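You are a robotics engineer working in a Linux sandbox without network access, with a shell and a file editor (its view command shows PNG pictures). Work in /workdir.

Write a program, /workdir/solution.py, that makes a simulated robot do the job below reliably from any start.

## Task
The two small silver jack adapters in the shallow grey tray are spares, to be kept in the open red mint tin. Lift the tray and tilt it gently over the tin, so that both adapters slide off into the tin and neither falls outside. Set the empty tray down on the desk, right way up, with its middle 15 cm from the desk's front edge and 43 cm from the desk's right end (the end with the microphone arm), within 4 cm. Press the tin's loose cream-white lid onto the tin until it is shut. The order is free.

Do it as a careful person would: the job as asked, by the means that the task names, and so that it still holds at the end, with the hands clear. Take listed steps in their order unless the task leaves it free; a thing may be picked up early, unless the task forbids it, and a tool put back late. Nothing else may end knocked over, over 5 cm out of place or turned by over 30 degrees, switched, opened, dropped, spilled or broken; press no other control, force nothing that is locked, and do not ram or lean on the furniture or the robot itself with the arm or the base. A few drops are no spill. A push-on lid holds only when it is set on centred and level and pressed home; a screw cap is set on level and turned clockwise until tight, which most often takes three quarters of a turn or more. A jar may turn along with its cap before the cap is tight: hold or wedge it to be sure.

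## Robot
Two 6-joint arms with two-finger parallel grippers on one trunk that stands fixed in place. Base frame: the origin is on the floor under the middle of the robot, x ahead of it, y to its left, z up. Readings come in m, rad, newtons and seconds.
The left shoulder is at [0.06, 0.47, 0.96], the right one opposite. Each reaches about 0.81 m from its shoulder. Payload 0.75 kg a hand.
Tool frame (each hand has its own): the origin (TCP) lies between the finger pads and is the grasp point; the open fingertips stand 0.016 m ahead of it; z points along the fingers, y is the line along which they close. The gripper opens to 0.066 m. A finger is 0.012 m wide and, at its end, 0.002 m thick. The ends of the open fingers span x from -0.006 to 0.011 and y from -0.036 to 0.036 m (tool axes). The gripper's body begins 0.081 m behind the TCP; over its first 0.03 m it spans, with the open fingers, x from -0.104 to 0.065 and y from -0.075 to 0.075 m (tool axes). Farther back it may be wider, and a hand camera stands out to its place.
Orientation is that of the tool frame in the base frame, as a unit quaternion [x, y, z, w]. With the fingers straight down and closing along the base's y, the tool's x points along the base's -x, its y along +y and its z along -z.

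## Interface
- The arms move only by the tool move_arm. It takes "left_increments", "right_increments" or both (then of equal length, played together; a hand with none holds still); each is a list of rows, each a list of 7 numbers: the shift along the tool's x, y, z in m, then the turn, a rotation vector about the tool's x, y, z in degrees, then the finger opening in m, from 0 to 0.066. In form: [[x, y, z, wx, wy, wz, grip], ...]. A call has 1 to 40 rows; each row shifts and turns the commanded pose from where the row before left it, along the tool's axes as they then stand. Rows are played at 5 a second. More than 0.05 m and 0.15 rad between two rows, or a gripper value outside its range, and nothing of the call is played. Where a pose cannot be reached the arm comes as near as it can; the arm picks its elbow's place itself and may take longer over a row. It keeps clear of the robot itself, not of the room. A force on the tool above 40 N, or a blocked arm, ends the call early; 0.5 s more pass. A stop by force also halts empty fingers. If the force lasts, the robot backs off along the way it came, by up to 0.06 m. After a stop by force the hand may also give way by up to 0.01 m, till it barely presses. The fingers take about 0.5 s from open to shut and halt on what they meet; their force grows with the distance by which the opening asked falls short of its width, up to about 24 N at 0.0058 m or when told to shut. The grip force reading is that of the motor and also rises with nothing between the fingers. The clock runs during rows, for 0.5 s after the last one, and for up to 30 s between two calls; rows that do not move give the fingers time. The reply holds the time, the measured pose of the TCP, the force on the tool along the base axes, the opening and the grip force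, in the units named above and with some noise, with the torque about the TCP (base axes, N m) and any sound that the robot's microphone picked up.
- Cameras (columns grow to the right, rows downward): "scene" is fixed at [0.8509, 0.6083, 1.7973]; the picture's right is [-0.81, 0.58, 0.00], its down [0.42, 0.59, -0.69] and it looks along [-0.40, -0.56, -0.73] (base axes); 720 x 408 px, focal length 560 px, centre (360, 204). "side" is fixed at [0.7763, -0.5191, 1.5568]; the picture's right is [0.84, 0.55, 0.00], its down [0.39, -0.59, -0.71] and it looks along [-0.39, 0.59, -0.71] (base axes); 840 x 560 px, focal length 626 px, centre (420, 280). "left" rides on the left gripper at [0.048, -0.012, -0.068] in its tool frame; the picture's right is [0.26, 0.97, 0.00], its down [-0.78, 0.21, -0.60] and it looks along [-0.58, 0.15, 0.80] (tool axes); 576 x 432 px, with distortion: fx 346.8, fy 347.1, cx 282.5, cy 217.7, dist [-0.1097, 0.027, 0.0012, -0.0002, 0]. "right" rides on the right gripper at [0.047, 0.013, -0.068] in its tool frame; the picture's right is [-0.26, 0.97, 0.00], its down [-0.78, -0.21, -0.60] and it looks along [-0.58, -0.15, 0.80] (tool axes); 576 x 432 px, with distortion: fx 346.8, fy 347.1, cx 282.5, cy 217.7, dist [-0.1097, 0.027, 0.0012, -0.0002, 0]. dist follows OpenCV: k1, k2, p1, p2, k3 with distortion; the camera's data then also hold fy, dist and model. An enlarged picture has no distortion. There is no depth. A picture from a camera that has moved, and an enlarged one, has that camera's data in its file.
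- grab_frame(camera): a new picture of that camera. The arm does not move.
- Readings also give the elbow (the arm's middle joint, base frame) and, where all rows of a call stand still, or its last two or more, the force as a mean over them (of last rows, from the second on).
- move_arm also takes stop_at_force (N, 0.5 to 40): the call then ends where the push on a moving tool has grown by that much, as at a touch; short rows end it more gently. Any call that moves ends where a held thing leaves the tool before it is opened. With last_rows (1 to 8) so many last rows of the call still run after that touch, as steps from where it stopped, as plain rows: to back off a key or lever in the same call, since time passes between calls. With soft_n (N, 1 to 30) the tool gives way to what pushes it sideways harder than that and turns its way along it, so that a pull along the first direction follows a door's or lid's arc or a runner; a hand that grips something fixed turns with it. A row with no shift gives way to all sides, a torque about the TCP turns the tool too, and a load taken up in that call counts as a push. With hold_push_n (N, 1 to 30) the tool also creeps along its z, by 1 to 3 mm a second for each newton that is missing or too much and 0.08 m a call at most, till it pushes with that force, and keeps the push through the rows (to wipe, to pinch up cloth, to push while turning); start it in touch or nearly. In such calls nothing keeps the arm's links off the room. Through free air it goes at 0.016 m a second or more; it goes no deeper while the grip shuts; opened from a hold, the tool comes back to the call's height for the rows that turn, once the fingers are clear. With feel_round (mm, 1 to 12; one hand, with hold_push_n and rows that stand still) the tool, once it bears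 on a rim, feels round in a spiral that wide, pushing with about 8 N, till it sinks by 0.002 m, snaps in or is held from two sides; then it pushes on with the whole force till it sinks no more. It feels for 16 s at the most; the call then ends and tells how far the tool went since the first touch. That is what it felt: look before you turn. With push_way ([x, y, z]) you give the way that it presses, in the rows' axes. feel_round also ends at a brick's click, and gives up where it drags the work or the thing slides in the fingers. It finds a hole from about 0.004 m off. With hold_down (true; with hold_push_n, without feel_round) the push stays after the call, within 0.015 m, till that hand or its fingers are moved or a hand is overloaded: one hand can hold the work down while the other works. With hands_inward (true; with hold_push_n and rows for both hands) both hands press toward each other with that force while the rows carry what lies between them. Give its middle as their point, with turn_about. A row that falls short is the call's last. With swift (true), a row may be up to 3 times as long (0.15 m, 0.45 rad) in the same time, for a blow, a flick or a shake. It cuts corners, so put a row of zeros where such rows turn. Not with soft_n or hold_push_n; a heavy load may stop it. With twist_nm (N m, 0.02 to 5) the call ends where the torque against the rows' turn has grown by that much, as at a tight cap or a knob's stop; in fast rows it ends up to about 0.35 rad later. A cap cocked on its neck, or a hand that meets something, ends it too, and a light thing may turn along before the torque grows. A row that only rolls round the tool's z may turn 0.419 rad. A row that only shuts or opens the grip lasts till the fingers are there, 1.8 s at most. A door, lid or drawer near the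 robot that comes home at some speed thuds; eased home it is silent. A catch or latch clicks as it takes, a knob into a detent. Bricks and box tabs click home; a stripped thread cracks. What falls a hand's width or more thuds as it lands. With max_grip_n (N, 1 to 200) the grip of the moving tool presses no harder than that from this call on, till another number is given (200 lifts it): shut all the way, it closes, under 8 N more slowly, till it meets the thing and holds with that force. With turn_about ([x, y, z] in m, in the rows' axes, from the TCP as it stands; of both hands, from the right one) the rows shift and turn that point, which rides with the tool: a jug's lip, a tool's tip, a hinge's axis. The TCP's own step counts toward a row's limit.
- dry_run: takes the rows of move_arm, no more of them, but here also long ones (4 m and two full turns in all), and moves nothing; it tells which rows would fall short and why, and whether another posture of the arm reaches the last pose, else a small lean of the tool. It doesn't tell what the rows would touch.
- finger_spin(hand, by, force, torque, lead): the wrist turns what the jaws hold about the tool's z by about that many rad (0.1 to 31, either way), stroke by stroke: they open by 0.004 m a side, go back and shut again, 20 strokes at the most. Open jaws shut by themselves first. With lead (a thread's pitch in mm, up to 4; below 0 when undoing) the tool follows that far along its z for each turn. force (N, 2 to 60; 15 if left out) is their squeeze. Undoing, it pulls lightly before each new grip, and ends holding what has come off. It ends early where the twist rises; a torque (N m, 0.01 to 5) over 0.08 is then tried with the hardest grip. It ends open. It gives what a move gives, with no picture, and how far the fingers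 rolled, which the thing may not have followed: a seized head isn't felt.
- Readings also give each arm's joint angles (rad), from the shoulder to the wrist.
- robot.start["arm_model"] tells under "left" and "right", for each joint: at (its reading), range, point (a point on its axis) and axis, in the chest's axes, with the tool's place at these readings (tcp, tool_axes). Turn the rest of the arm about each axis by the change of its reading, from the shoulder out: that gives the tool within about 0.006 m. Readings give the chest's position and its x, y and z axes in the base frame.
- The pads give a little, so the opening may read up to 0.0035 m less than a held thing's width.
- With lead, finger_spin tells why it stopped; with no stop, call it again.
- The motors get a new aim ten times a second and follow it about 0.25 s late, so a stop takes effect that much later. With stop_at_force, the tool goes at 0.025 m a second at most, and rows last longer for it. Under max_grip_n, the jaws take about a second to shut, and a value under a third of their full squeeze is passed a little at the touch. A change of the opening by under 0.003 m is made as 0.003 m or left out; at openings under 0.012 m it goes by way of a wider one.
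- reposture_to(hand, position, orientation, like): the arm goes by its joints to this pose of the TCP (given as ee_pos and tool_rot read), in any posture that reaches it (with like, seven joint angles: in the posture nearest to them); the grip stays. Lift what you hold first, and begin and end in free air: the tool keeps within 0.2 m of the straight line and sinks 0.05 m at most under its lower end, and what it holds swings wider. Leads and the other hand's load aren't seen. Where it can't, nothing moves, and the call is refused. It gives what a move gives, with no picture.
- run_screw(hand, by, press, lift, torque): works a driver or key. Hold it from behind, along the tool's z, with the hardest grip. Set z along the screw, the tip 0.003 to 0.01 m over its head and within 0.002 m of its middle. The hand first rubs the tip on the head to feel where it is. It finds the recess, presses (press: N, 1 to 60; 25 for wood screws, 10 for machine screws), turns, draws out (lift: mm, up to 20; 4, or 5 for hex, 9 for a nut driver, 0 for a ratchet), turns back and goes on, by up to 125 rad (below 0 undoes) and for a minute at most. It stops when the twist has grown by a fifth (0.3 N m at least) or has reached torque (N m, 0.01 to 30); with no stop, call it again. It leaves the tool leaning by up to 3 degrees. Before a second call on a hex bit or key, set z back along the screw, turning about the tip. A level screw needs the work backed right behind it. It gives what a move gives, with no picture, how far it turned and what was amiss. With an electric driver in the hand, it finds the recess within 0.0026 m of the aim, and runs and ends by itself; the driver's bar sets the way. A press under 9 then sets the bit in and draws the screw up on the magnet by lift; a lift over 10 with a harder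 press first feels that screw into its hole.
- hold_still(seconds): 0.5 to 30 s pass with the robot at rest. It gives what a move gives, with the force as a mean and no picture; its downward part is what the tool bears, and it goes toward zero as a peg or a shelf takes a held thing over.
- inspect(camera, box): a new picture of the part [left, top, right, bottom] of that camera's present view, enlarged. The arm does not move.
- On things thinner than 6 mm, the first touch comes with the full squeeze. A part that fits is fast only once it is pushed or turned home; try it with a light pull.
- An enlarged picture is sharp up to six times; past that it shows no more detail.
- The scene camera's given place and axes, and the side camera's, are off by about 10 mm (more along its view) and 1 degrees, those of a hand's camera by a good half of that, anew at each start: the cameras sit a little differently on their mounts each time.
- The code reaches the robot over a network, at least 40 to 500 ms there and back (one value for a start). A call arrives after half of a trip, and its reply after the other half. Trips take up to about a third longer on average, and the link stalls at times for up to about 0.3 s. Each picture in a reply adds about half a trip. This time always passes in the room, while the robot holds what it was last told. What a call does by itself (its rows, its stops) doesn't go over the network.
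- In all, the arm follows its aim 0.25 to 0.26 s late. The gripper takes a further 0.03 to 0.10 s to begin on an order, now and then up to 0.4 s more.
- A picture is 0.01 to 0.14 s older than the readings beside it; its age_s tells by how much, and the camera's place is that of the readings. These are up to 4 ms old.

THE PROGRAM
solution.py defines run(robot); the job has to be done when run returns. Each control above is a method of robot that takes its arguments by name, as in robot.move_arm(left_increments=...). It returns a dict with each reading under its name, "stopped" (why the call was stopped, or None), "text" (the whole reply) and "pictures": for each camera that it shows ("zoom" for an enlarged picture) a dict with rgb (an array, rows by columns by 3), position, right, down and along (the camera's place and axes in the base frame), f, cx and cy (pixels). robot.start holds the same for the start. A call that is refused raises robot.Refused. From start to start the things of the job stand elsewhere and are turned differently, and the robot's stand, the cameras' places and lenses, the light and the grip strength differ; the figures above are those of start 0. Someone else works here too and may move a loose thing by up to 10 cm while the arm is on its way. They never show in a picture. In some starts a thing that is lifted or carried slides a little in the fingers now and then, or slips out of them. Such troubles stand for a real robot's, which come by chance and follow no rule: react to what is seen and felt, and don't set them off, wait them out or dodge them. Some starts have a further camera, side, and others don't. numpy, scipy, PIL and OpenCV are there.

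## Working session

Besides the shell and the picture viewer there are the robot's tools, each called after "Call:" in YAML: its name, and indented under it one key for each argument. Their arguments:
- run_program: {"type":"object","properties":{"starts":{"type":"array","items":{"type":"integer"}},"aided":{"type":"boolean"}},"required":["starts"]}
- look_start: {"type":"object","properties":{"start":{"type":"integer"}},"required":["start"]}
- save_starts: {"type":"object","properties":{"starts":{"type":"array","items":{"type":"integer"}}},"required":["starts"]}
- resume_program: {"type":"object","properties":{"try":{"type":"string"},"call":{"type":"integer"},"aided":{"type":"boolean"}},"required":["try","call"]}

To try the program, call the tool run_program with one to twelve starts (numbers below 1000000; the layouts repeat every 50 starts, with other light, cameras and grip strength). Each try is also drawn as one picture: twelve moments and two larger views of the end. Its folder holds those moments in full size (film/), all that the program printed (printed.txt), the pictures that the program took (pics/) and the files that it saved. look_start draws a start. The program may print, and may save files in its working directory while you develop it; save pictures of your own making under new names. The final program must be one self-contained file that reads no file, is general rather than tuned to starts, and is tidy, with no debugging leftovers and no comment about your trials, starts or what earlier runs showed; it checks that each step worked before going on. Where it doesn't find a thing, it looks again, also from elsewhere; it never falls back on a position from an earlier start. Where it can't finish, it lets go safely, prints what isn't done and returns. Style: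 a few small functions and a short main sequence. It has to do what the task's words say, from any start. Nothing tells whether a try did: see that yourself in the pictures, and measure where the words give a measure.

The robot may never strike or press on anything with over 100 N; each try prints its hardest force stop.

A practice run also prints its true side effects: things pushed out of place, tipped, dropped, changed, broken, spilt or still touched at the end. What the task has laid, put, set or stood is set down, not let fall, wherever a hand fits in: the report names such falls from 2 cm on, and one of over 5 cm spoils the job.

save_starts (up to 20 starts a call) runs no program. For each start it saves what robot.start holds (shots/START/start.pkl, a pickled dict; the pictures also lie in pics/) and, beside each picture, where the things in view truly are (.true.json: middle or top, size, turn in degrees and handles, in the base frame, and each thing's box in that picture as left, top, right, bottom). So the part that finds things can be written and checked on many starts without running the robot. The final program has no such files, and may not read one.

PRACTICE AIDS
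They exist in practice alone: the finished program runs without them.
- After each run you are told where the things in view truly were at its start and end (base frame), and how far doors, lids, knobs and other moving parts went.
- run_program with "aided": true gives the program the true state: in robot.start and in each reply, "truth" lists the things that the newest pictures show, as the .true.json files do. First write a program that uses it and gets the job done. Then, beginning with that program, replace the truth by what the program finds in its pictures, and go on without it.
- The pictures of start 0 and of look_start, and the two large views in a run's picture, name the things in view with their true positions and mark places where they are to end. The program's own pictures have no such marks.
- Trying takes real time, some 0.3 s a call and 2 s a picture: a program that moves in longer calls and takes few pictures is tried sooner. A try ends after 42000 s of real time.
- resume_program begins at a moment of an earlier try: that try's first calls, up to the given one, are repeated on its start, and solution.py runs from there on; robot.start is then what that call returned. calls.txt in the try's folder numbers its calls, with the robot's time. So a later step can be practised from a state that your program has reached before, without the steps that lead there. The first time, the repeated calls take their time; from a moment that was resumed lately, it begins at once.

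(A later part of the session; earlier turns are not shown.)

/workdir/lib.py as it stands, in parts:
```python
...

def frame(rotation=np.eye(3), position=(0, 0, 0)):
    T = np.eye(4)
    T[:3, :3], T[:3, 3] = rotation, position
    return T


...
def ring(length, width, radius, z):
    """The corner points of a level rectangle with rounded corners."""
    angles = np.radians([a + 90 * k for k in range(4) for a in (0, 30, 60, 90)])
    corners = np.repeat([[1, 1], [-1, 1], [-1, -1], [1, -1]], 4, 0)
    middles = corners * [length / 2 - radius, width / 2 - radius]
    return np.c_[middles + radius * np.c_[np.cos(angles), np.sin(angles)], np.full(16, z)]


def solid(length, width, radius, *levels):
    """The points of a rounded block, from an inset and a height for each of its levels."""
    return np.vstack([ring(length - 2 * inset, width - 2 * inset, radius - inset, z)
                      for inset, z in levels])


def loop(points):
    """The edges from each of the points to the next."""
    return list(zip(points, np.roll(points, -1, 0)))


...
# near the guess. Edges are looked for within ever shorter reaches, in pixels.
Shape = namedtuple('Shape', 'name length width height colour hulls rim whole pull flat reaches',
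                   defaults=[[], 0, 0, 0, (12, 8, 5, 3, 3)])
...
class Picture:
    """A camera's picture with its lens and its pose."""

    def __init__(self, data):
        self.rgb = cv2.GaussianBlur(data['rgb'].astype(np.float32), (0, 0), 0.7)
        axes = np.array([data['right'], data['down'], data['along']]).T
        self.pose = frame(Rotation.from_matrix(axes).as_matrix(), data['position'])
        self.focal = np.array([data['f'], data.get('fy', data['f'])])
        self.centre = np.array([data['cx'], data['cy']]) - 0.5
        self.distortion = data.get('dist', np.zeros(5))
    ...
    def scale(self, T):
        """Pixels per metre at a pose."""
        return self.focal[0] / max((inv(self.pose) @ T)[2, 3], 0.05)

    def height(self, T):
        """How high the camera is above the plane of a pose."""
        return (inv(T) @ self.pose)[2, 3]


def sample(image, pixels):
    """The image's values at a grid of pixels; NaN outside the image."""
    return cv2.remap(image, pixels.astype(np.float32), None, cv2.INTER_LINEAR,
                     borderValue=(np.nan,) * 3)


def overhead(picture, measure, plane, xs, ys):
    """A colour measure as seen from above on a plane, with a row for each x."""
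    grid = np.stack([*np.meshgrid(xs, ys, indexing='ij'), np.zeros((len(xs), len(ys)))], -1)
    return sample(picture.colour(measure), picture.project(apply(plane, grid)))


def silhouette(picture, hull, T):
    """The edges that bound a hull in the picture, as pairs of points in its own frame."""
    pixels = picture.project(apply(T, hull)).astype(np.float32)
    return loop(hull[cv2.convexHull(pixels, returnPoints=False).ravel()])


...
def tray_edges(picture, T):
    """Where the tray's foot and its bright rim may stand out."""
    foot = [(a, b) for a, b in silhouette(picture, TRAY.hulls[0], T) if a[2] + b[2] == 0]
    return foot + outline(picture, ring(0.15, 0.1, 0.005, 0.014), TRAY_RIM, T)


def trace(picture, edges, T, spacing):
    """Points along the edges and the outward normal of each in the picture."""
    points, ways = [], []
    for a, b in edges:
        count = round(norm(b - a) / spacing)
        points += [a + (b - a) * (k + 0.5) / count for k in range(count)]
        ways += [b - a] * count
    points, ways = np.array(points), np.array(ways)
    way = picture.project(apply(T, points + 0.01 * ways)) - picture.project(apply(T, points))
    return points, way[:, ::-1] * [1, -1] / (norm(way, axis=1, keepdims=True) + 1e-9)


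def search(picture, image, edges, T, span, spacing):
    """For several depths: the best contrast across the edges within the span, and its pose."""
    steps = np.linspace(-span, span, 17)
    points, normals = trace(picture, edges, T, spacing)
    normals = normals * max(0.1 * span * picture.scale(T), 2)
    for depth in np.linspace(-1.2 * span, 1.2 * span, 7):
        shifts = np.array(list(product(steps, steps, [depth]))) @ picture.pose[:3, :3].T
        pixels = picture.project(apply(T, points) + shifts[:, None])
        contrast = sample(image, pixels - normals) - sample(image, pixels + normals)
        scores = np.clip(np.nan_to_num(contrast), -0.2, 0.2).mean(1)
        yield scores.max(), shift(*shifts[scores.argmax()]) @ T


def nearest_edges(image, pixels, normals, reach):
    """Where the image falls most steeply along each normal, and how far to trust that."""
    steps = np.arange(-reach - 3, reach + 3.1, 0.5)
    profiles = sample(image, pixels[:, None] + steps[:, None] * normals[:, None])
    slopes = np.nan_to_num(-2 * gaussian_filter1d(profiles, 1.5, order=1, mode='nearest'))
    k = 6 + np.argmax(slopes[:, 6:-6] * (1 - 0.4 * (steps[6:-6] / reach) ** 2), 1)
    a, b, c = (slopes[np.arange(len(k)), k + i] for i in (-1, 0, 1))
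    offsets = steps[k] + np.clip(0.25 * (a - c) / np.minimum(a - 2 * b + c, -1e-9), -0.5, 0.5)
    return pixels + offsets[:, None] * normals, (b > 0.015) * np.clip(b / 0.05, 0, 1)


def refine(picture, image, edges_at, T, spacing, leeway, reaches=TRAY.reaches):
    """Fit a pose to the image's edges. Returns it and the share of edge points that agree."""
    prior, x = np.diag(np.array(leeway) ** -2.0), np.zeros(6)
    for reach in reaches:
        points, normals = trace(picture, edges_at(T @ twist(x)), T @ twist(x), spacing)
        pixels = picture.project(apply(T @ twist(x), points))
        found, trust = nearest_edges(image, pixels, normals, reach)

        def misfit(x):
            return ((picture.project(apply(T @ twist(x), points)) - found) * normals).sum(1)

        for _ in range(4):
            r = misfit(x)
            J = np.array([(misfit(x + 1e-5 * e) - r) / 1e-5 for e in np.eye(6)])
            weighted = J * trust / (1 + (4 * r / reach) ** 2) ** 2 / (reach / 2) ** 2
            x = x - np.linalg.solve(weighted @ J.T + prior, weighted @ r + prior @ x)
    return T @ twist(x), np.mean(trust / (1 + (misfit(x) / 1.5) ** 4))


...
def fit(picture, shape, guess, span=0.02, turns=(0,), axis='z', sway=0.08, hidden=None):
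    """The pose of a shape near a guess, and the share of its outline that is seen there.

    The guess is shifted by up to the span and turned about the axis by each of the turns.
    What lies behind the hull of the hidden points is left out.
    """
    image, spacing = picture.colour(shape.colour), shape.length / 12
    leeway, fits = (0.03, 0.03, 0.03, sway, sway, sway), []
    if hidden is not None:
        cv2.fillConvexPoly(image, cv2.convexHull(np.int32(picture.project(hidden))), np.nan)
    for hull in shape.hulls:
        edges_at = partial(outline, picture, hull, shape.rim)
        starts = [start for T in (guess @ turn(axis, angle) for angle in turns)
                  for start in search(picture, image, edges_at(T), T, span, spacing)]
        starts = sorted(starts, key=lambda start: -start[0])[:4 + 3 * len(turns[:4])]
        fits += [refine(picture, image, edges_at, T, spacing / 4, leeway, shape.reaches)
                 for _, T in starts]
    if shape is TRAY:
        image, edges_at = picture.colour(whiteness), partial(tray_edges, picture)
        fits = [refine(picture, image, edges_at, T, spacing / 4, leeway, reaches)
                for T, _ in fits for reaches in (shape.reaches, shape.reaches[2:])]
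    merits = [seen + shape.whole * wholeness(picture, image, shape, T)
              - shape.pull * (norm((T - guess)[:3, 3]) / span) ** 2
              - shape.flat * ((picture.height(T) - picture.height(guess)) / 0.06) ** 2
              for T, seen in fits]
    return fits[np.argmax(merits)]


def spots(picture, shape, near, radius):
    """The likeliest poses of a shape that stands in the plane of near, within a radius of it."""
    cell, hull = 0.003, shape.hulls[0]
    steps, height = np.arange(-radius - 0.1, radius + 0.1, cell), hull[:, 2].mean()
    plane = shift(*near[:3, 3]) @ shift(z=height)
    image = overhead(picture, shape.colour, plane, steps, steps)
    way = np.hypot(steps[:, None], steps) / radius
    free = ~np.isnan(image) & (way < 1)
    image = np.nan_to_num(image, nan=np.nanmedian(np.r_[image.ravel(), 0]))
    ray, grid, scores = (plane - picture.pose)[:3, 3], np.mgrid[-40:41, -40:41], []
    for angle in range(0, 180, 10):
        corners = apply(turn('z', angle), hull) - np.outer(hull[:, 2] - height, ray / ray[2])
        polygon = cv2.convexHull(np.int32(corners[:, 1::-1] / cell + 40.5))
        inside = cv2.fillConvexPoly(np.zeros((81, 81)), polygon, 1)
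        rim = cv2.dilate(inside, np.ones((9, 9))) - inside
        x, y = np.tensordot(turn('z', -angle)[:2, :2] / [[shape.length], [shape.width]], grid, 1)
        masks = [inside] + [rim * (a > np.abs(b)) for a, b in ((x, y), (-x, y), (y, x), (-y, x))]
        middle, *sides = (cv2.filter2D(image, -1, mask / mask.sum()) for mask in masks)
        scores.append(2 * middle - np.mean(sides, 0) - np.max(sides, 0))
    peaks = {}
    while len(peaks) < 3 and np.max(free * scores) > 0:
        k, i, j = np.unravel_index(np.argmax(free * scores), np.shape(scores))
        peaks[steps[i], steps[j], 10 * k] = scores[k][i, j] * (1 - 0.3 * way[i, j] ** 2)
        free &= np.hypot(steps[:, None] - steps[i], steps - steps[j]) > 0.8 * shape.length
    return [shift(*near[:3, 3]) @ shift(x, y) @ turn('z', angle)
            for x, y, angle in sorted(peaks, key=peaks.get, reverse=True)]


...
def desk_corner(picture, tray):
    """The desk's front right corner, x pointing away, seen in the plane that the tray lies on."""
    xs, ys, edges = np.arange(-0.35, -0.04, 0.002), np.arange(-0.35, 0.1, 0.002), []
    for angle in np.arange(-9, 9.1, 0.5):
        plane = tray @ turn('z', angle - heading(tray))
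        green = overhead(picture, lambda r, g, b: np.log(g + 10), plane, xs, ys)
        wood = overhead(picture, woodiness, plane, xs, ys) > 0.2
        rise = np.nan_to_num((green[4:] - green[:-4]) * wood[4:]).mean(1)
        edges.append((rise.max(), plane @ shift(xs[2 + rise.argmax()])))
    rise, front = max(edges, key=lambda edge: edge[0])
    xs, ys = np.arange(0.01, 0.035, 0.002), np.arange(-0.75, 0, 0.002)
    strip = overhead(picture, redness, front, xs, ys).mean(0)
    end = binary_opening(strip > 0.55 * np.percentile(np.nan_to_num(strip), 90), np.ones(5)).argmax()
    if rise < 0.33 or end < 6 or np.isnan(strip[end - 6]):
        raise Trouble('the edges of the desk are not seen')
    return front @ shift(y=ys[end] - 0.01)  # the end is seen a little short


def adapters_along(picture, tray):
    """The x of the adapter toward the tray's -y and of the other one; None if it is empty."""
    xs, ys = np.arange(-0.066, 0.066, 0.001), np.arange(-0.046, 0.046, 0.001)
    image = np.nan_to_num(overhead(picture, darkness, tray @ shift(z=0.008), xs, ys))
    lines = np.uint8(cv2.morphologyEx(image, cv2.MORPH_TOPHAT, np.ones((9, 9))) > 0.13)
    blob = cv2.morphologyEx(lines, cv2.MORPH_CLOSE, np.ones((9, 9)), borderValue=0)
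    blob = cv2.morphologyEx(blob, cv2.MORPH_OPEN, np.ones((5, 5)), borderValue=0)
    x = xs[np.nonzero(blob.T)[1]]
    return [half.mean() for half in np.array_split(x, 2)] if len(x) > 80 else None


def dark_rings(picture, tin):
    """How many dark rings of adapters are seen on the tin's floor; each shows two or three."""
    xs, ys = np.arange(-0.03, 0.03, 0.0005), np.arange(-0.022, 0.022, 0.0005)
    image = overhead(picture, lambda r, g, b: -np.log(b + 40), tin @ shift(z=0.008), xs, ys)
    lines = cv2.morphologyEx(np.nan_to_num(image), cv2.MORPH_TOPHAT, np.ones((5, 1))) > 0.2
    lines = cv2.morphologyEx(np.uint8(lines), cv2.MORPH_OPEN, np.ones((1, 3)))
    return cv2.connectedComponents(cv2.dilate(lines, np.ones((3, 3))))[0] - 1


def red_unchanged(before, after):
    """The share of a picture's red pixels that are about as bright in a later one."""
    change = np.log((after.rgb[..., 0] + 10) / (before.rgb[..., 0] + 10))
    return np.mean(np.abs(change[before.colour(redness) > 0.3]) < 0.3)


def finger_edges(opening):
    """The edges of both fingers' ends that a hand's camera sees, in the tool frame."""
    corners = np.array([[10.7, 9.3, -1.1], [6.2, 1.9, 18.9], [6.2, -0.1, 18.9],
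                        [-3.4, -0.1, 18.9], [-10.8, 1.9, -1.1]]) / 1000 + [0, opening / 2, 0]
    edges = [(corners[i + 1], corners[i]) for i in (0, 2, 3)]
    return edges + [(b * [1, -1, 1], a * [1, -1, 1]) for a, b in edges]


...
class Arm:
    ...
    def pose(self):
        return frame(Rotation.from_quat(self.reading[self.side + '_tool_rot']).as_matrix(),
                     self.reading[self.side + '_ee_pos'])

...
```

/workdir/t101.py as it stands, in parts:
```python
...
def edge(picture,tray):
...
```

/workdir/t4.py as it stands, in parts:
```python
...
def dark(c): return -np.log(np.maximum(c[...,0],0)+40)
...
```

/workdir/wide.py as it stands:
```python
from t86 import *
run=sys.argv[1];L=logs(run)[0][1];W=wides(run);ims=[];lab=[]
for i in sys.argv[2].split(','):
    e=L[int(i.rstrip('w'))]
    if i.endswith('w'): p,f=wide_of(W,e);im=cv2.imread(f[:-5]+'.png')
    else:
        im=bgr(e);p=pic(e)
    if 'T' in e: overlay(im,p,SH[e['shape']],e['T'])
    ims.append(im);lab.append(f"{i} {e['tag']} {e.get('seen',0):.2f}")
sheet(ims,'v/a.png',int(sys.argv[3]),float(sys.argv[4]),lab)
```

```bash
cd /workdir; sed -n 3,34p runs/049_start66/trace.txt | cut -c1-110; python3 wide.py 049_start66 3w,3,7,23 2 0.9
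```

```text
7 #2 search tray 0.82 431,-113,817/-5,-0,91 G -20,-2,17 E 31,17,17/1
12 #3 view_desk tray 0.43 447,-130,806/-3,-1,91 G -2,-8,6 E 47,-0,6/1
13 #4 view_desk tray 0.20 335,-229,781/3,0,90 G 3,-20,-19 E -65,-99,-19/-0
14 #5 view_desk tray 0.15 303,-70,796/1,-1,90 G -5,-5,-4 E -97,60,-4/-0
15 #6 view_desk tray 0.43 448,-130,805/-3,-1,91 G 16,-17,5 E 47,-0,5/1
15 view_desk TROUBLE the tray is not seen standing near its place
19 #7 view_desk tray 0.44 445,-138,805/-3,1,90 G -2,-13,5 E 44,-8,5/-0
20 #8 view_desk tray 0.15 326,-202,801/1,-0,90 G -6,7,1 E -74,-72,1/-0
21 #9 view_desk tray 0.11 298,-86,806/-0,-1,90 G -10,-12,6 E -102,44,6/0
22 #10 view_desk tray 0.45 448,-134,804/-7,4,87 G 17,-21,4 E 48,-3,4/-3
22 view_desk TROUBLE the tray is not seen standing near its place
26 #11 view_desk tray 0.14 390,-109,802/0,-1,74 G -8,2,2 E -10,21,2/-16
27 #12 view_desk tray 0.03 343,-216,802/-1,-1,104 G 5,-1,2 E -57,-86,2/14
28 #13 view_desk tray 0.00 514,-211,795/1,0,29 G -8,8,-5 E 114,-81,-5/-61
29 #14 view_desk tray 0.35 447,-126,808/-3,-1,91 G 15,-13,8 E 46,4,8/1
29 view_desk TROUBLE the tray is not seen standing near its place
33 #15 view_desk tray 0.48 442,-123,820/-4,-0,90 G -13,-16,20 E 42,7,20/-0
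34 #16 view_desk tray 0.16 331,-174,796/1,-0,90 G -4,11,-4 E -68,-44,-4/-0
35 #17 view_desk tray 0.18 300,-49,807/0,-1,90 G -11,-8,7 E -100,80,7/0
36 #18 view_desk tray 0.51 442,-123,820/-4,-0,90 G 11,-10,20 E 42,7,20/-0
36 view_desk TROUBLE the tray is not seen standing near its place
40 #19 view_desk tray 0.02 325,-200,807/-1,0,120 G -14,-15,7 E -76,-71,7/30
41 #20 view_desk tray 0.21 327,-53,801/0,-0,-0 G -12,12,1 E -73,77,1/90
42 #21 view_desk tray 0.00 480,-174,794/1,0,30 G 10,11,-6 E 80,-44,-6/-60
43 #22 view_desk tray 0.09 439,-122,808/-1,-0,88 G 8,-9,8 E 39,8,8/-2
43 view_desk TROUBLE the tray is not seen standing near its place
47 #23 view_desk tray 0.72 433,-158,795/-3,3,89 G 2,6,-5 E 33,-28,-5/-1
48 DESK (30, 0.21, 0.65, 0.013) tray rel 162,546,0/0,0,90 true 160,550
51 #25 examine tray 0.74 407,-118,800/-4,2,94 G -3,-5,0 E 7,12,0/4
52 #26 marks 8,-12
52 TRAY miss False true 160,550
56 #27 view_desk tray 0.45 440,-149,794/-3,2,90 G 6,-7,-6 E 40,-19,-6/-0
```

View /workdir/v/a.png

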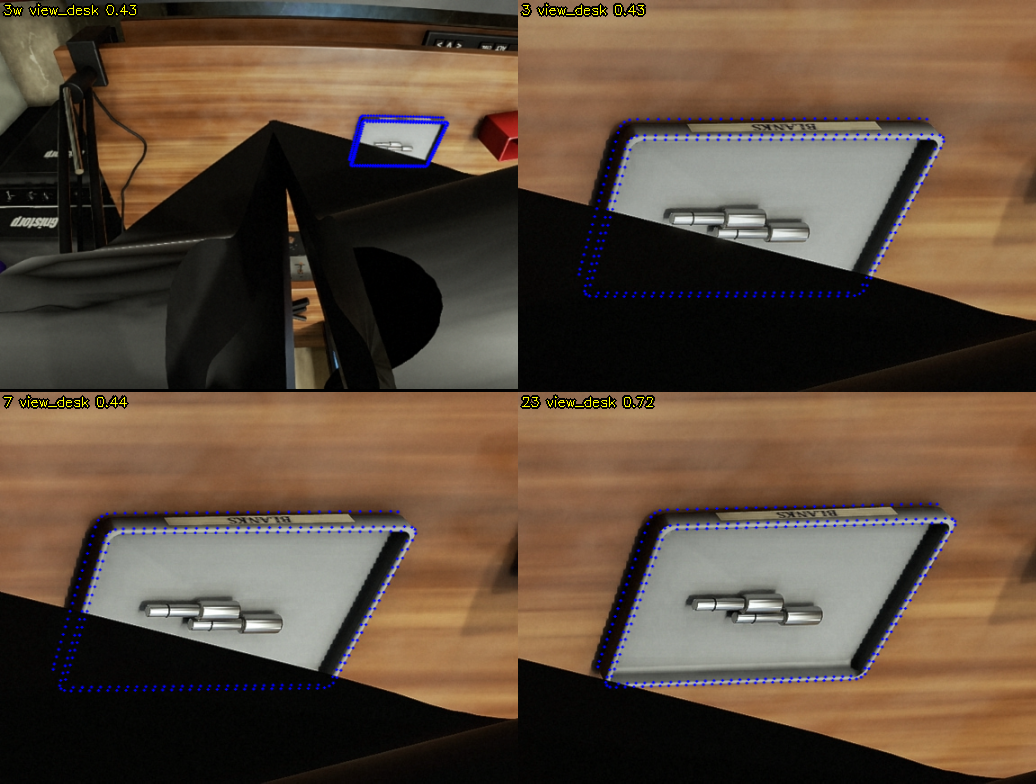

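```bash
cd /workdir; rm -rf src_v8; cp -r src src_v8
cat > src/a_geometry.py <<'E'
"""Pour two jack adapters from a tray into a tin, set the tray down and shut the tin.

The arms' readings are some degrees off, so each grasp, the pouring and the lid are steered by
what the hands' cameras see of the things themselves. The main sequence is run, at the end.

Poses are 4 x 4 matrices in the base frame, lengths are in metres and angles in degrees.
A thing's frame lies in the middle of its underside, with x along its length.
"""
from collections import namedtuple
from contextlib import suppress
from functools import partial
from itertools import product

import cv2
import numpy as np
from numpy.linalg import inv, norm
from scipy.ndimage import binary_opening, gaussian_filter1d
from scipy.spatial.distance import cdist
from scipy.spatial.transform import Rotation


class Trouble(Exception):
    """A step did not work."""


# ---------------------------------------------------------------- poses

def frame(rotation=np.eye(3), position=(0, 0, 0)):
    T = np.eye(4)
    T[:3, :3], T[:3, 3] = rotation, position
    return T


def shift(x=0.0, y=0.0, z=0.0):
    return frame(position=(x, y, z))


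def turn(axis, degrees):
    i, j = {'x': (1, 2), 'y': (2, 0), 'z': (0, 1)}[axis]
    c, s, T = np.cos(np.radians(degrees)), np.sin(np.radians(degrees)), np.eye(4)
    T[i, i], T[i, j], T[j, i], T[j, j] = c, -s, s, c
    return T


def twist(vector):
    """The pose of a shift and a rotation vector (rad), given as six numbers."""
    return frame(Rotation.from_rotvec(vector[3:]).as_matrix(), vector[:3])


def apply(T, points):
    return np.asarray(points) @ T[:3, :3].T + T[:3, 3]


def rotation_vector(T):
    return Rotation.from_matrix(T[:3, :3]).as_rotvec()


def heading(T):
    return np.degrees(np.arctan2(T[1, 0], T[0, 0]))


def tilt(T):
    return np.degrees(np.arccos(min(T[2, 2], 1)))


def level(T):
    """A pose with its tilt taken out."""
    return shift(*T[:3, 3]) @ turn('z', heading(T))


def apart(A, B):
    """The level distance between two poses."""
    return norm((A - B)[:2, 3])


def facing(T, like):
    """T or T turned by half a turn, whichever heads more like the other pose."""
    return T if T[:2, 0] @ like[:2, 0] >= 0 else T @ turn('z', 180)


def reread(goal, before, now):
    """A goal shifted by the gap between two readings of a thing, unless that has been moved."""
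    return shift(*(now - before)[:3, 3]) @ goal if apart(before, now) < 0.045 else goal


def hand(x, y, z, yaw=0, lean=0):
    """A tool pose with the fingers down, their tips leaning toward the heading yaw."""
    return shift(x, y, z) @ turn('z', yaw) @ turn('y', 180 - lean)


def pinch(x, y, z, yaw, lean):
    """Like hand, for the point between the pads' ends."""
    return hand(x, y, z, yaw, lean) @ shift(z=-0.012)


def hover(T):
    """The tool pose from which a grasp is begun and to which the hand withdraws."""
    return shift(z=0.035) @ T @ shift(z=-0.02)


def between(A, B, stride):
    """Poses from A (left out) to B, at most a stride apart; a radian counts as 0.22 m."""
    way, swing = (B - A)[:3, 3], rotation_vector(inv(A) @ B)
    count = int(max(norm(way), 0.22 * norm(swing)) / stride) + 1
    return [shift(*way * t) @ A @ twist(np.r_[0, 0, 0, swing * t])
            for t in np.arange(1, count + 1) / count]


E
cat > src/b_vision.py <<'E'
# ---------------------------------------------------------------- the things' colours and shapes

def redness(r, g, b):
    return (r - 1.6 * g + 0.6 * np.minimum(b, g)) / (r + 25)


def greyness(r, g, b):
    return (np.minimum(r, b) + 1) / (np.maximum(r, b) + 15)


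def whiteness(r, g, b):
    return np.minimum(r, b) / 255


def woodiness(r, g, b):
    return (r - b) / 255


def darkness(r, g, b):
    return -np.log(r + 40)


def ring(length, width, radius, z):
    """The corner points of a level rectangle with rounded corners."""
    angles = np.radians([a + 90 * k for k in range(4) for a in (0, 30, 60, 90)])
    corners = np.repeat([[1, 1], [-1, 1], [-1, -1], [1, -1]], 4, 0)
    middles = corners * [length / 2 - radius, width / 2 - radius]
    return np.c_[middles + radius * np.c_[np.cos(angles), np.sin(angles)], np.full(16, z)]


def solid(length, width, radius, *levels):
    """The points of a rounded block, from an inset and a height for each of its levels."""
    return np.vstack([ring(length - 2 * inset, width - 2 * inset, radius - inset, z)
                      for inset, z in levels])


def loop(points):
    """The edges from each of the points to the next."""
    return list(zip(points, np.roll(points, -1, 0)))


# A shape stands out by a colour measure along the silhouette of one of its hulls, and along the
# inner edges of its rim. Edges are looked for within ever shorter reaches, in pixels.
# Three weights rank its fits: whole favours those at whose silhouette the colour ends, pull
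# those near the guess, and flat those that lie in the plane of the guess.
Shape = namedtuple('Shape', 'name length width height colour hulls rim whole pull flat reaches',
                   defaults=[[], 0, 0, 0, (12, 8, 5, 3, 3)])
TRAY_WALL, TRAY_FLOOR, TIN_WALL = 0.0025, 0.0035, 0.002
TRAY_TOP = ring(0.15, 0.1, 0.005, 0.014)
TRAY_RIM = loop(ring(0.145, 0.095, 0.003, 0.014))
TIN = Shape('tin', 0.065, 0.05, 0.07, redness, [solid(0.065, 0.05, 0.003, (0, 0), (0, 0.07))])
LID = Shape('lid', 0.068, 0.053, 0.012, whiteness, [ring(0.068, 0.053, 0.003, 0.012)])
ADAPTER = Shape('adapter', 0.046, 0.007, 0.009, greyness, [ring(0.046, 0.008, 0.002, 0.005)])
# The tray has four hulls, since its long and its short outer walls may each be lit or dark.
TRAY = Shape('tray', 0.15, 0.1, 0.014, greyness,
             [np.r_[TRAY_TOP, ring(length, width, 0.005, 0)]
              for length, width in product((0.15, 0.1), (0.1, 0.05))], pull=0.04, flat=1)
TILTED_TRAY = TRAY._replace(
    hulls=[solid(0.15, 0.1, 0.005, (0.001, 0), (0, 0.001), (0, 0.014))],
    rim=TRAY_RIM[11:], whole=0.5, pull=0.1, flat=0, reaches=(24, 16, *TRAY.reaches))
# While the lid is set on, it and the tin are so near that their rounded edges matter.
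SHADED_TIN = TIN._replace(
    hulls=[solid(0.065, 0.05, 0.004, (0, 0), (0, 0.0693), (0.0007, 0.07))],
    rim=loop(ring(0.0604, 0.0454, 0.002, 0.0697)), whole=1)
HELD_LID = LID._replace(
    hulls=[solid(0.068, 0.053, 0.003, (0.0027, 0), (0.0008, 0.0008), (0, 0.0027),
                 (0, 0.0093), (0.0008, 0.0112), (0.0027, 0.012))])
AROUND_LID = solid(0.072, 0.057, 0.003, (0, -0.002), (0, 0.014))


# ---------------------------------------------------------------- fitting shapes to pictures

class Picture:
    """A camera's picture with its lens and its pose."""

    def __init__(self, data):
        self.rgb = cv2.GaussianBlur(data['rgb'].astype(np.float32), (0, 0), 0.7)
        axes = np.array([data['right'], data['down'], data['along']]).T
        self.pose = frame(Rotation.from_matrix(axes).as_matrix(), data['position'])
        self.focal = np.array([data['f'], data.get('fy', data['f'])])
        self.centre = np.array([data['cx'], data['cy']]) - 0.5
        self.distortion = data.get('dist', np.zeros(5))

    def colour(self, measure):
        """The image of a colour measure."""
        return measure(*cv2.split(self.rgb)).astype(np.float32)

    def project(self, points):
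        """The pixels at which points of the base frame appear."""
        x, y, z = np.moveaxis(apply(inv(self.pose), points), -1, 0)
        x, y = np.clip([x, y] / np.maximum(z, 1e-6), -1.5, 1.5)
        k1, k2, p1, p2, _ = self.distortion
        r = x * x + y * y
        gain = 1 + k1 * r + k2 * r * r + 2 * (p1 * y + p2 * x)
        return np.stack([x * gain + p2 * r, y * gain + p1 * r], -1) * self.focal + self.centre

    def scale(self, T):
        """Pixels per metre at a pose."""
        return self.focal[0] / max((inv(self.pose) @ T)[2, 3], 0.05)

    def height(self, T):
        """How high the camera is above the plane of a pose."""
        return (inv(T) @ self.pose)[2, 3]


def sample(image, pixels):
    """The image's values at a grid of pixels; NaN outside the image."""
    return cv2.remap(image, pixels.astype(np.float32), None, cv2.INTER_LINEAR,
                     borderValue=(np.nan,) * 3)


def overhead(picture, measure, plane, xs, ys):
    """A colour measure as seen from above on a plane, with a row for each x."""
    grid = np.stack([*np.meshgrid(xs, ys, indexing='ij'), np.zeros((len(xs), len(ys)))], -1)
    return sample(picture.colour(measure), picture.project(apply(plane, grid)))


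def silhouette(picture, hull, T):
    """The edges that bound a hull in the picture, as pairs of points in its own frame."""
    pixels = picture.project(apply(T, hull)).astype(np.float32)
    return loop(hull[cv2.convexHull(pixels, returnPoints=False).ravel()])


def outline(picture, hull, rim, T):
    return silhouette(picture, hull, T) + rim


def tray_edges(picture, T):
    """Where the tray's foot and its bright rim may stand out."""
    foot = [(a, b) for a, b in silhouette(picture, TRAY.hulls[0], T) if a[2] + b[2] == 0]
    return foot + outline(picture, TRAY_TOP, TRAY_RIM, T)


def finger_edges(opening):
    """The edges of both fingers' ends that a hand's camera sees, in the tool frame."""
    corners = np.array([[10.7, 9.3, -1.1], [6.2, 1.9, 18.9], [6.2, -0.1, 18.9],
                        [-3.4, -0.1, 18.9], [-10.8, 1.9, -1.1]]) / 1000 + [0, opening / 2, 0]
    edges = [(corners[i + 1], corners[i]) for i in (0, 2, 3)]
    return edges + [(b * [1, -1, 1], a * [1, -1, 1]) for a, b in edges]


def trace(picture, edges, T, spacing):
    """Points along the edges and the outward normal of each in the picture."""
    points, ways = [], []
    for a, b in edges:
        count = round(norm(b - a) / spacing)
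        points += [a + (b - a) * (k + 0.5) / count for k in range(count)]
        ways += [b - a] * count
    points, ways = np.array(points), np.array(ways)
    way = picture.project(apply(T, points + 0.01 * ways)) - picture.project(apply(T, points))
    return points, way[:, ::-1] * [1, -1] / (norm(way, axis=1, keepdims=True) + 1e-9)


def scan(picture, image, edges, T, span, spacing):
    """For several depths: the best contrast across the edges within the span, and its pose."""
    steps = np.linspace(-span, span, 17)
    points, normals = trace(picture, edges, T, spacing)
    normals = normals * max(0.1 * span * picture.scale(T), 2)
    for depth in np.linspace(-1.2 * span, 1.2 * span, 7):
        shifts = np.array(list(product(steps, steps, [depth]))) @ picture.pose[:3, :3].T
        pixels = picture.project(apply(T, points) + shifts[:, None])
        contrast = sample(image, pixels - normals) - sample(image, pixels + normals)
        scores = np.clip(np.nan_to_num(contrast), -0.2, 0.2).mean(1)
        yield scores.max(), shift(*shifts[scores.argmax()]) @ T


def best_poses(scans, count):
    """The poses with the highest contrasts in some scans."""
    found = [pair for pairs in scans for pair in pairs]
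    return [T for _, T in sorted(found, key=lambda pair: -pair[0])[:count]]


def nearest_edges(image, pixels, normals, reach):
    """Where the image falls most steeply along each normal, and how far to trust that."""
    steps = np.arange(-reach - 3, reach + 3.1, 0.5)
    profiles = sample(image, pixels[:, None] + steps[:, None] * normals[:, None])
    slopes = np.nan_to_num(-2 * gaussian_filter1d(profiles, 1.5, order=1, mode='nearest'))
    k = 6 + np.argmax(slopes[:, 6:-6] * (1 - 0.4 * (steps[6:-6] / reach) ** 2), 1)
    a, b, c = (slopes[np.arange(len(k)), k + i] for i in (-1, 0, 1))
    offsets = steps[k] + np.clip(0.25 * (a - c) / np.minimum(a - 2 * b + c, -1e-9), -0.5, 0.5)
    return pixels + offsets[:, None] * normals, (b > 0.015) * np.clip(b / 0.05, 0, 1)


def refine(picture, image, edges_at, T, spacing, leeway, reaches=TIN.reaches):
    """Fit a pose to the image's edges. Returns it and the share of edge points that agree."""
    def misfit(x):
        return ((picture.project(apply(T @ twist(x), points)) - found) * normals).sum(1)

    prior, x = np.diag(np.array(leeway) ** -2.0), np.zeros(6)
    for reach in reaches:
        points, normals = trace(picture, edges_at(T @ twist(x)), T @ twist(x), spacing)
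        pixels = picture.project(apply(T @ twist(x), points))
        found, trust = nearest_edges(image, pixels, normals, reach)
        for _ in range(4):
            r = misfit(x)
            J = np.array([(misfit(x + 1e-5 * e) - r) / 1e-5 for e in np.eye(6)])
            weighted = J * trust / (1 + (4 * r / reach) ** 2) ** 2 / (reach / 2) ** 2
            x = x - np.linalg.solve(weighted @ J.T + prior, weighted @ r + prior @ x)
    return T @ twist(x), np.mean(trust / (1 + (misfit(x) / 1.5) ** 4))


def wholeness(picture, image, shape, T):
    """From -1 to 1: how far the shape's colour ends at its silhouette."""
    points, normals = trace(picture, silhouette(picture, shape.hulls[0], T), T, shape.length / 48)
    steps = np.array([-1.5, 1.5, 3, 5, 7, 9])[:, None, None] / 1000 * picture.scale(T)
    inside, *outside = sample(image, picture.project(apply(T, points)) + steps * normals)
    return np.clip(np.nan_to_num(inside - np.fmax.reduce(outside)) / 0.15, -1, 1).mean()


def fit(picture, shape, guess, span=0.02, turns=(0,), axis='z', sway=0.08, hidden=None):
    """The pose of a shape near a guess, and the share of its outline that is seen there.

    The guess is shifted by up to the span, turned about the axis by each of the turns and
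    swayed by about that many rad. What lies behind the hull of the hidden points is left out.
    """
    image, spacing = picture.colour(shape.colour), shape.length / 12
    leeway, fits = (0.03, 0.03, 0.03, sway, sway, sway), []
    if hidden is not None:
        cv2.fillConvexPoly(image, cv2.convexHull(np.int32(picture.project(hidden))), np.nan)
    for hull in shape.hulls:
        edges_at = partial(outline, picture, hull, shape.rim)
        scans = (scan(picture, image, edges_at(T), T, span, spacing)
                 for T in (guess @ turn(axis, angle) for angle in turns))
        fits += [refine(picture, image, edges_at, T, spacing / 4, leeway, shape.reaches)
                 for T in best_poses(scans, 4 + 3 * len(turns[:4]))]
    if shape is TRAY:
        image, edges_at = picture.colour(whiteness), partial(tray_edges, picture)
        fits = [refine(picture, image, edges_at, T, spacing / 4, leeway, reaches)
                for T, _ in fits for reaches in (shape.reaches, shape.reaches[2:])]
    merits = [seen + shape.whole * wholeness(picture, image, shape, T)
              - shape.pull * (norm((T - guess)[:3, 3]) / span) ** 2
              - shape.flat * ((picture.height(T) - picture.height(guess)) / 0.06) ** 2
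              for T, seen in fits]
    return fits[np.argmax(merits)]


def fit_fingers(picture, tool, opening):
    """The tool's pose as its own camera sees it, and the share of the fingers' edges seen."""
    image, edges = picture.colour(darkness), finger_edges(opening)
    scans = (scan(picture, image, edges, shift(*depth * picture.pose[:3, 2]) @ tool, 0.016, 0.002)
             for depth in (-0.022, 0, 0.022))
    leeway = 0.005, 0.005, 0.008, 0.006, 0.006, 0.008
    fits = [refine(picture, image, lambda T: edges, T, 0.001, leeway)
            for T in best_poses(scans, 3)]
    return max(fits, key=lambda pair: pair[1])


# ---------------------------------------------------------------- spotting things in pictures

def standing_out(image, cell, shape, ray, angle):
    """For each cell of an overhead image: how a shape there, seen along a ray, stands out."""
    hull, grid = shape.hulls[0], np.mgrid[-40:41, -40:41]
    leaning = np.outer(hull[:, 2] - hull[:, 2].mean(), ray / ray[2])
    corners = apply(turn('z', angle), hull) - leaning
    polygon = cv2.convexHull(np.int32(corners[:, 1::-1] / cell + 40.5))
    inside = cv2.fillConvexPoly(np.zeros((81, 81)), polygon, 1)
    rim = cv2.dilate(inside, np.ones((9, 9))) - inside
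    x, y = np.tensordot(turn('z', -angle)[:2, :2] / [[shape.length], [shape.width]], grid, 1)
    masks = [inside] + [rim * (a > np.abs(b)) for a, b in ((x, y), (-x, y), (y, x), (-y, x))]
    middle, *sides = (cv2.filter2D(image, -1, mask / mask.sum()) for mask in masks)
    return 2 * middle - np.mean(sides, 0) - np.max(sides, 0)


def spots(picture, shape, near, radius, cell=0.003):
    """The likeliest poses of a shape that stands in the plane of near, within a radius of it."""
    steps = np.arange(-radius - 0.1, radius + 0.1, cell)
    plane = shift(*near[:3, 3]) @ shift(z=shape.hulls[0][:, 2].mean())
    image = overhead(picture, shape.colour, plane, steps, steps)
    way = np.hypot(steps[:, None], steps) / radius
    free = ~np.isnan(image) & (way < 1)
    image = np.nan_to_num(image, nan=np.nanmedian(np.r_[image.ravel(), 0]))
    ray, peaks = (plane - picture.pose)[:3, 3], {}
    scores = np.array([standing_out(image, cell, shape, ray, a) for a in range(0, 180, 10)])
    while len(peaks) < 3 and np.max(free * scores) > 0:
        k, i, j = np.unravel_index(np.argmax(free * scores), scores.shape)
        peaks[steps[i], steps[j], 10 * k] = scores[k, i, j] * (1 - 0.3 * way[i, j] ** 2)
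        free &= np.hypot(steps[:, None] - steps[i], steps - steps[j]) > 0.8 * shape.length
    return [shift(*near[:3, 3]) @ shift(x, y) @ turn('z', angle)
            for x, y, angle in sorted(peaks, key=peaks.get, reverse=True)]


def spot_adapter(picture, near, radius):
    """The pose of a small bright bar that has bare wood all round it, within a radius of near."""
    steps, origin = np.arange(-radius - 0.04, radius + 0.04, 0.001), shift(*near[:3, 3])
    plane = origin @ shift(z=0.005)
    image, wood = (np.nan_to_num(overhead(picture, measure, plane, steps, steps))
                   for measure in (ADAPTER.colour, woodiness))
    bars = np.uint8(cv2.morphologyEx(image, cv2.MORPH_TOPHAT, np.ones((21, 21))) > 0.15)
    bars = cv2.morphologyEx(bars, cv2.MORPH_CLOSE, np.ones((5, 5)))
    for contour in cv2.findContours(bars, cv2.RETR_EXTERNAL, cv2.CHAIN_APPROX_NONE)[0]:
        middle, sides, angle = cv2.minAreaRect(contour)
        y, x = steps[0] + 0.001 * np.array(middle)
        if 27 < max(sides) < 56 and 5 < min(sides) < 14 and np.hypot(x, y) < radius:
            box = np.int32(cv2.boxPoints((middle, np.add(sides, 16), angle)))
            rim = cv2.polylines(np.zeros_like(bars), [box], True, 1) > 0
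            inside = cv2.fillPoly(np.zeros_like(bars), [contour], 1) > 0
            bare = (wood[rim] > 0.2) & (image[rim] < 0.64)
            if np.percentile(image[inside], 80) > 0.68 and bare.mean() > 0.75:
                angle = 90 * (sides[0] > sides[1]) - angle
                return facing(origin @ shift(x, y) @ turn('z', angle), near)
    raise Trouble('no adapter is seen on the desk')


def desk_corner(picture, tray):
    """The desk's front right corner, x pointing away, seen in the plane that the tray lies on."""
    xs, ys, edges = np.arange(-0.35, -0.04, 0.002), np.arange(-0.35, 0.1, 0.002), []
    for angle in np.arange(-9, 9.1, 0.5):
        plane = tray @ turn('z', angle - heading(tray))
        light = overhead(picture, lambda r, g, b: np.log(g + 10), plane, xs, ys)
        wood = overhead(picture, woodiness, plane, xs, ys) > 0.2
        rise = np.nan_to_num((light[4:] - light[:-4]) * wood[4:]).mean(1)
        edges.append((rise.max(), plane @ shift(xs[2 + rise.argmax()])))
    rise, front = max(edges, key=lambda edge: edge[0])
    xs, ys = np.arange(0.01, 0.035, 0.002), np.arange(-0.75, 0, 0.002)
    strip = overhead(picture, redness, front, xs, ys).mean(0)
    on_desk = binary_opening(strip > 0.55 * np.percentile(np.nan_to_num(strip), 90), np.ones(5))
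    end = on_desk.argmax()
    if rise < 0.33 or end < 6 or np.isnan(strip[end - 6]):
        raise Trouble('the edges of the desk are not seen')
    return front @ shift(y=ys[end] - 0.014)  # the wood's colour ends short of the desk's end


def adapters_along(picture, tray):
    """The x of the adapter toward the tray's -y and of the other one; None if it is empty."""
    xs, ys = np.arange(-0.066, 0.066, 0.001), np.arange(-0.046, 0.046, 0.001)
    image = np.nan_to_num(overhead(picture, darkness, tray @ shift(z=0.008), xs, ys))
    lines = np.uint8(cv2.morphologyEx(image, cv2.MORPH_TOPHAT, np.ones((9, 9))) > 0.13)
    blob = cv2.morphologyEx(lines, cv2.MORPH_CLOSE, np.ones((9, 9)), borderValue=0)
    blob = cv2.morphologyEx(blob, cv2.MORPH_OPEN, np.ones((5, 5)), borderValue=0)
    x = xs[np.nonzero(blob.T)[1]]
    return [half.mean() for half in np.array_split(x, 2)] if len(x) > 80 else None


def dark_rings(picture, tin):
    """How many dark rings of adapters are seen on the tin's floor; each shows two or three."""
    xs, ys = np.arange(-0.03, 0.03, 0.0005), np.arange(-0.022, 0.022, 0.0005)
    image = overhead(picture, lambda r, g, b: -np.log(b + 40), tin @ shift(z=0.008), xs, ys)
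    lines = cv2.morphologyEx(np.nan_to_num(image), cv2.MORPH_TOPHAT, np.ones((5, 1))) > 0.2
    lines = cv2.morphologyEx(np.uint8(lines), cv2.MORPH_OPEN, np.ones((1, 3)))
    return cv2.connectedComponents(cv2.dilate(lines, np.ones((3, 3))))[0] - 1


def red_unchanged(before, after):
    """The share of a picture's red pixels that are about as bright in a later one."""
    change = np.log((after.rgb[..., 0] + 10) / (before.rgb[..., 0] + 10))
    return np.mean(np.abs(change[before.colour(redness) > 0.3]) < 0.3)


E
awk 'length>100{print FILENAME": "FNR": "length}' src/[a-e]_*.py; cat ed.py
```

```text
src/c_arm.py: 111: 104
src/c_arm.py: 244: 109
src/d_steps.py: 92: 102
src/e_job.py: 19: 101
src/e_job.py: 26: 101
src/e_job.py: 72: 104
src/e_job.py: 107: 106
src/e_job.py: 120: 101
src/e_job.py: 133: 104
src/e_job.py: 138: 110
src/e_job.py: 245: 108
src/e_job.py: 268: 101
src/e_job.py: 298: 104
src/e_job.py: 320: 101
def sub(f,a,b):
    f='/workdir/src/'+f
    s=open(f).read(); assert s.count(a)==1,(f,a,s.count(a)); open(f,'w').write(s.replace(a,b))
```

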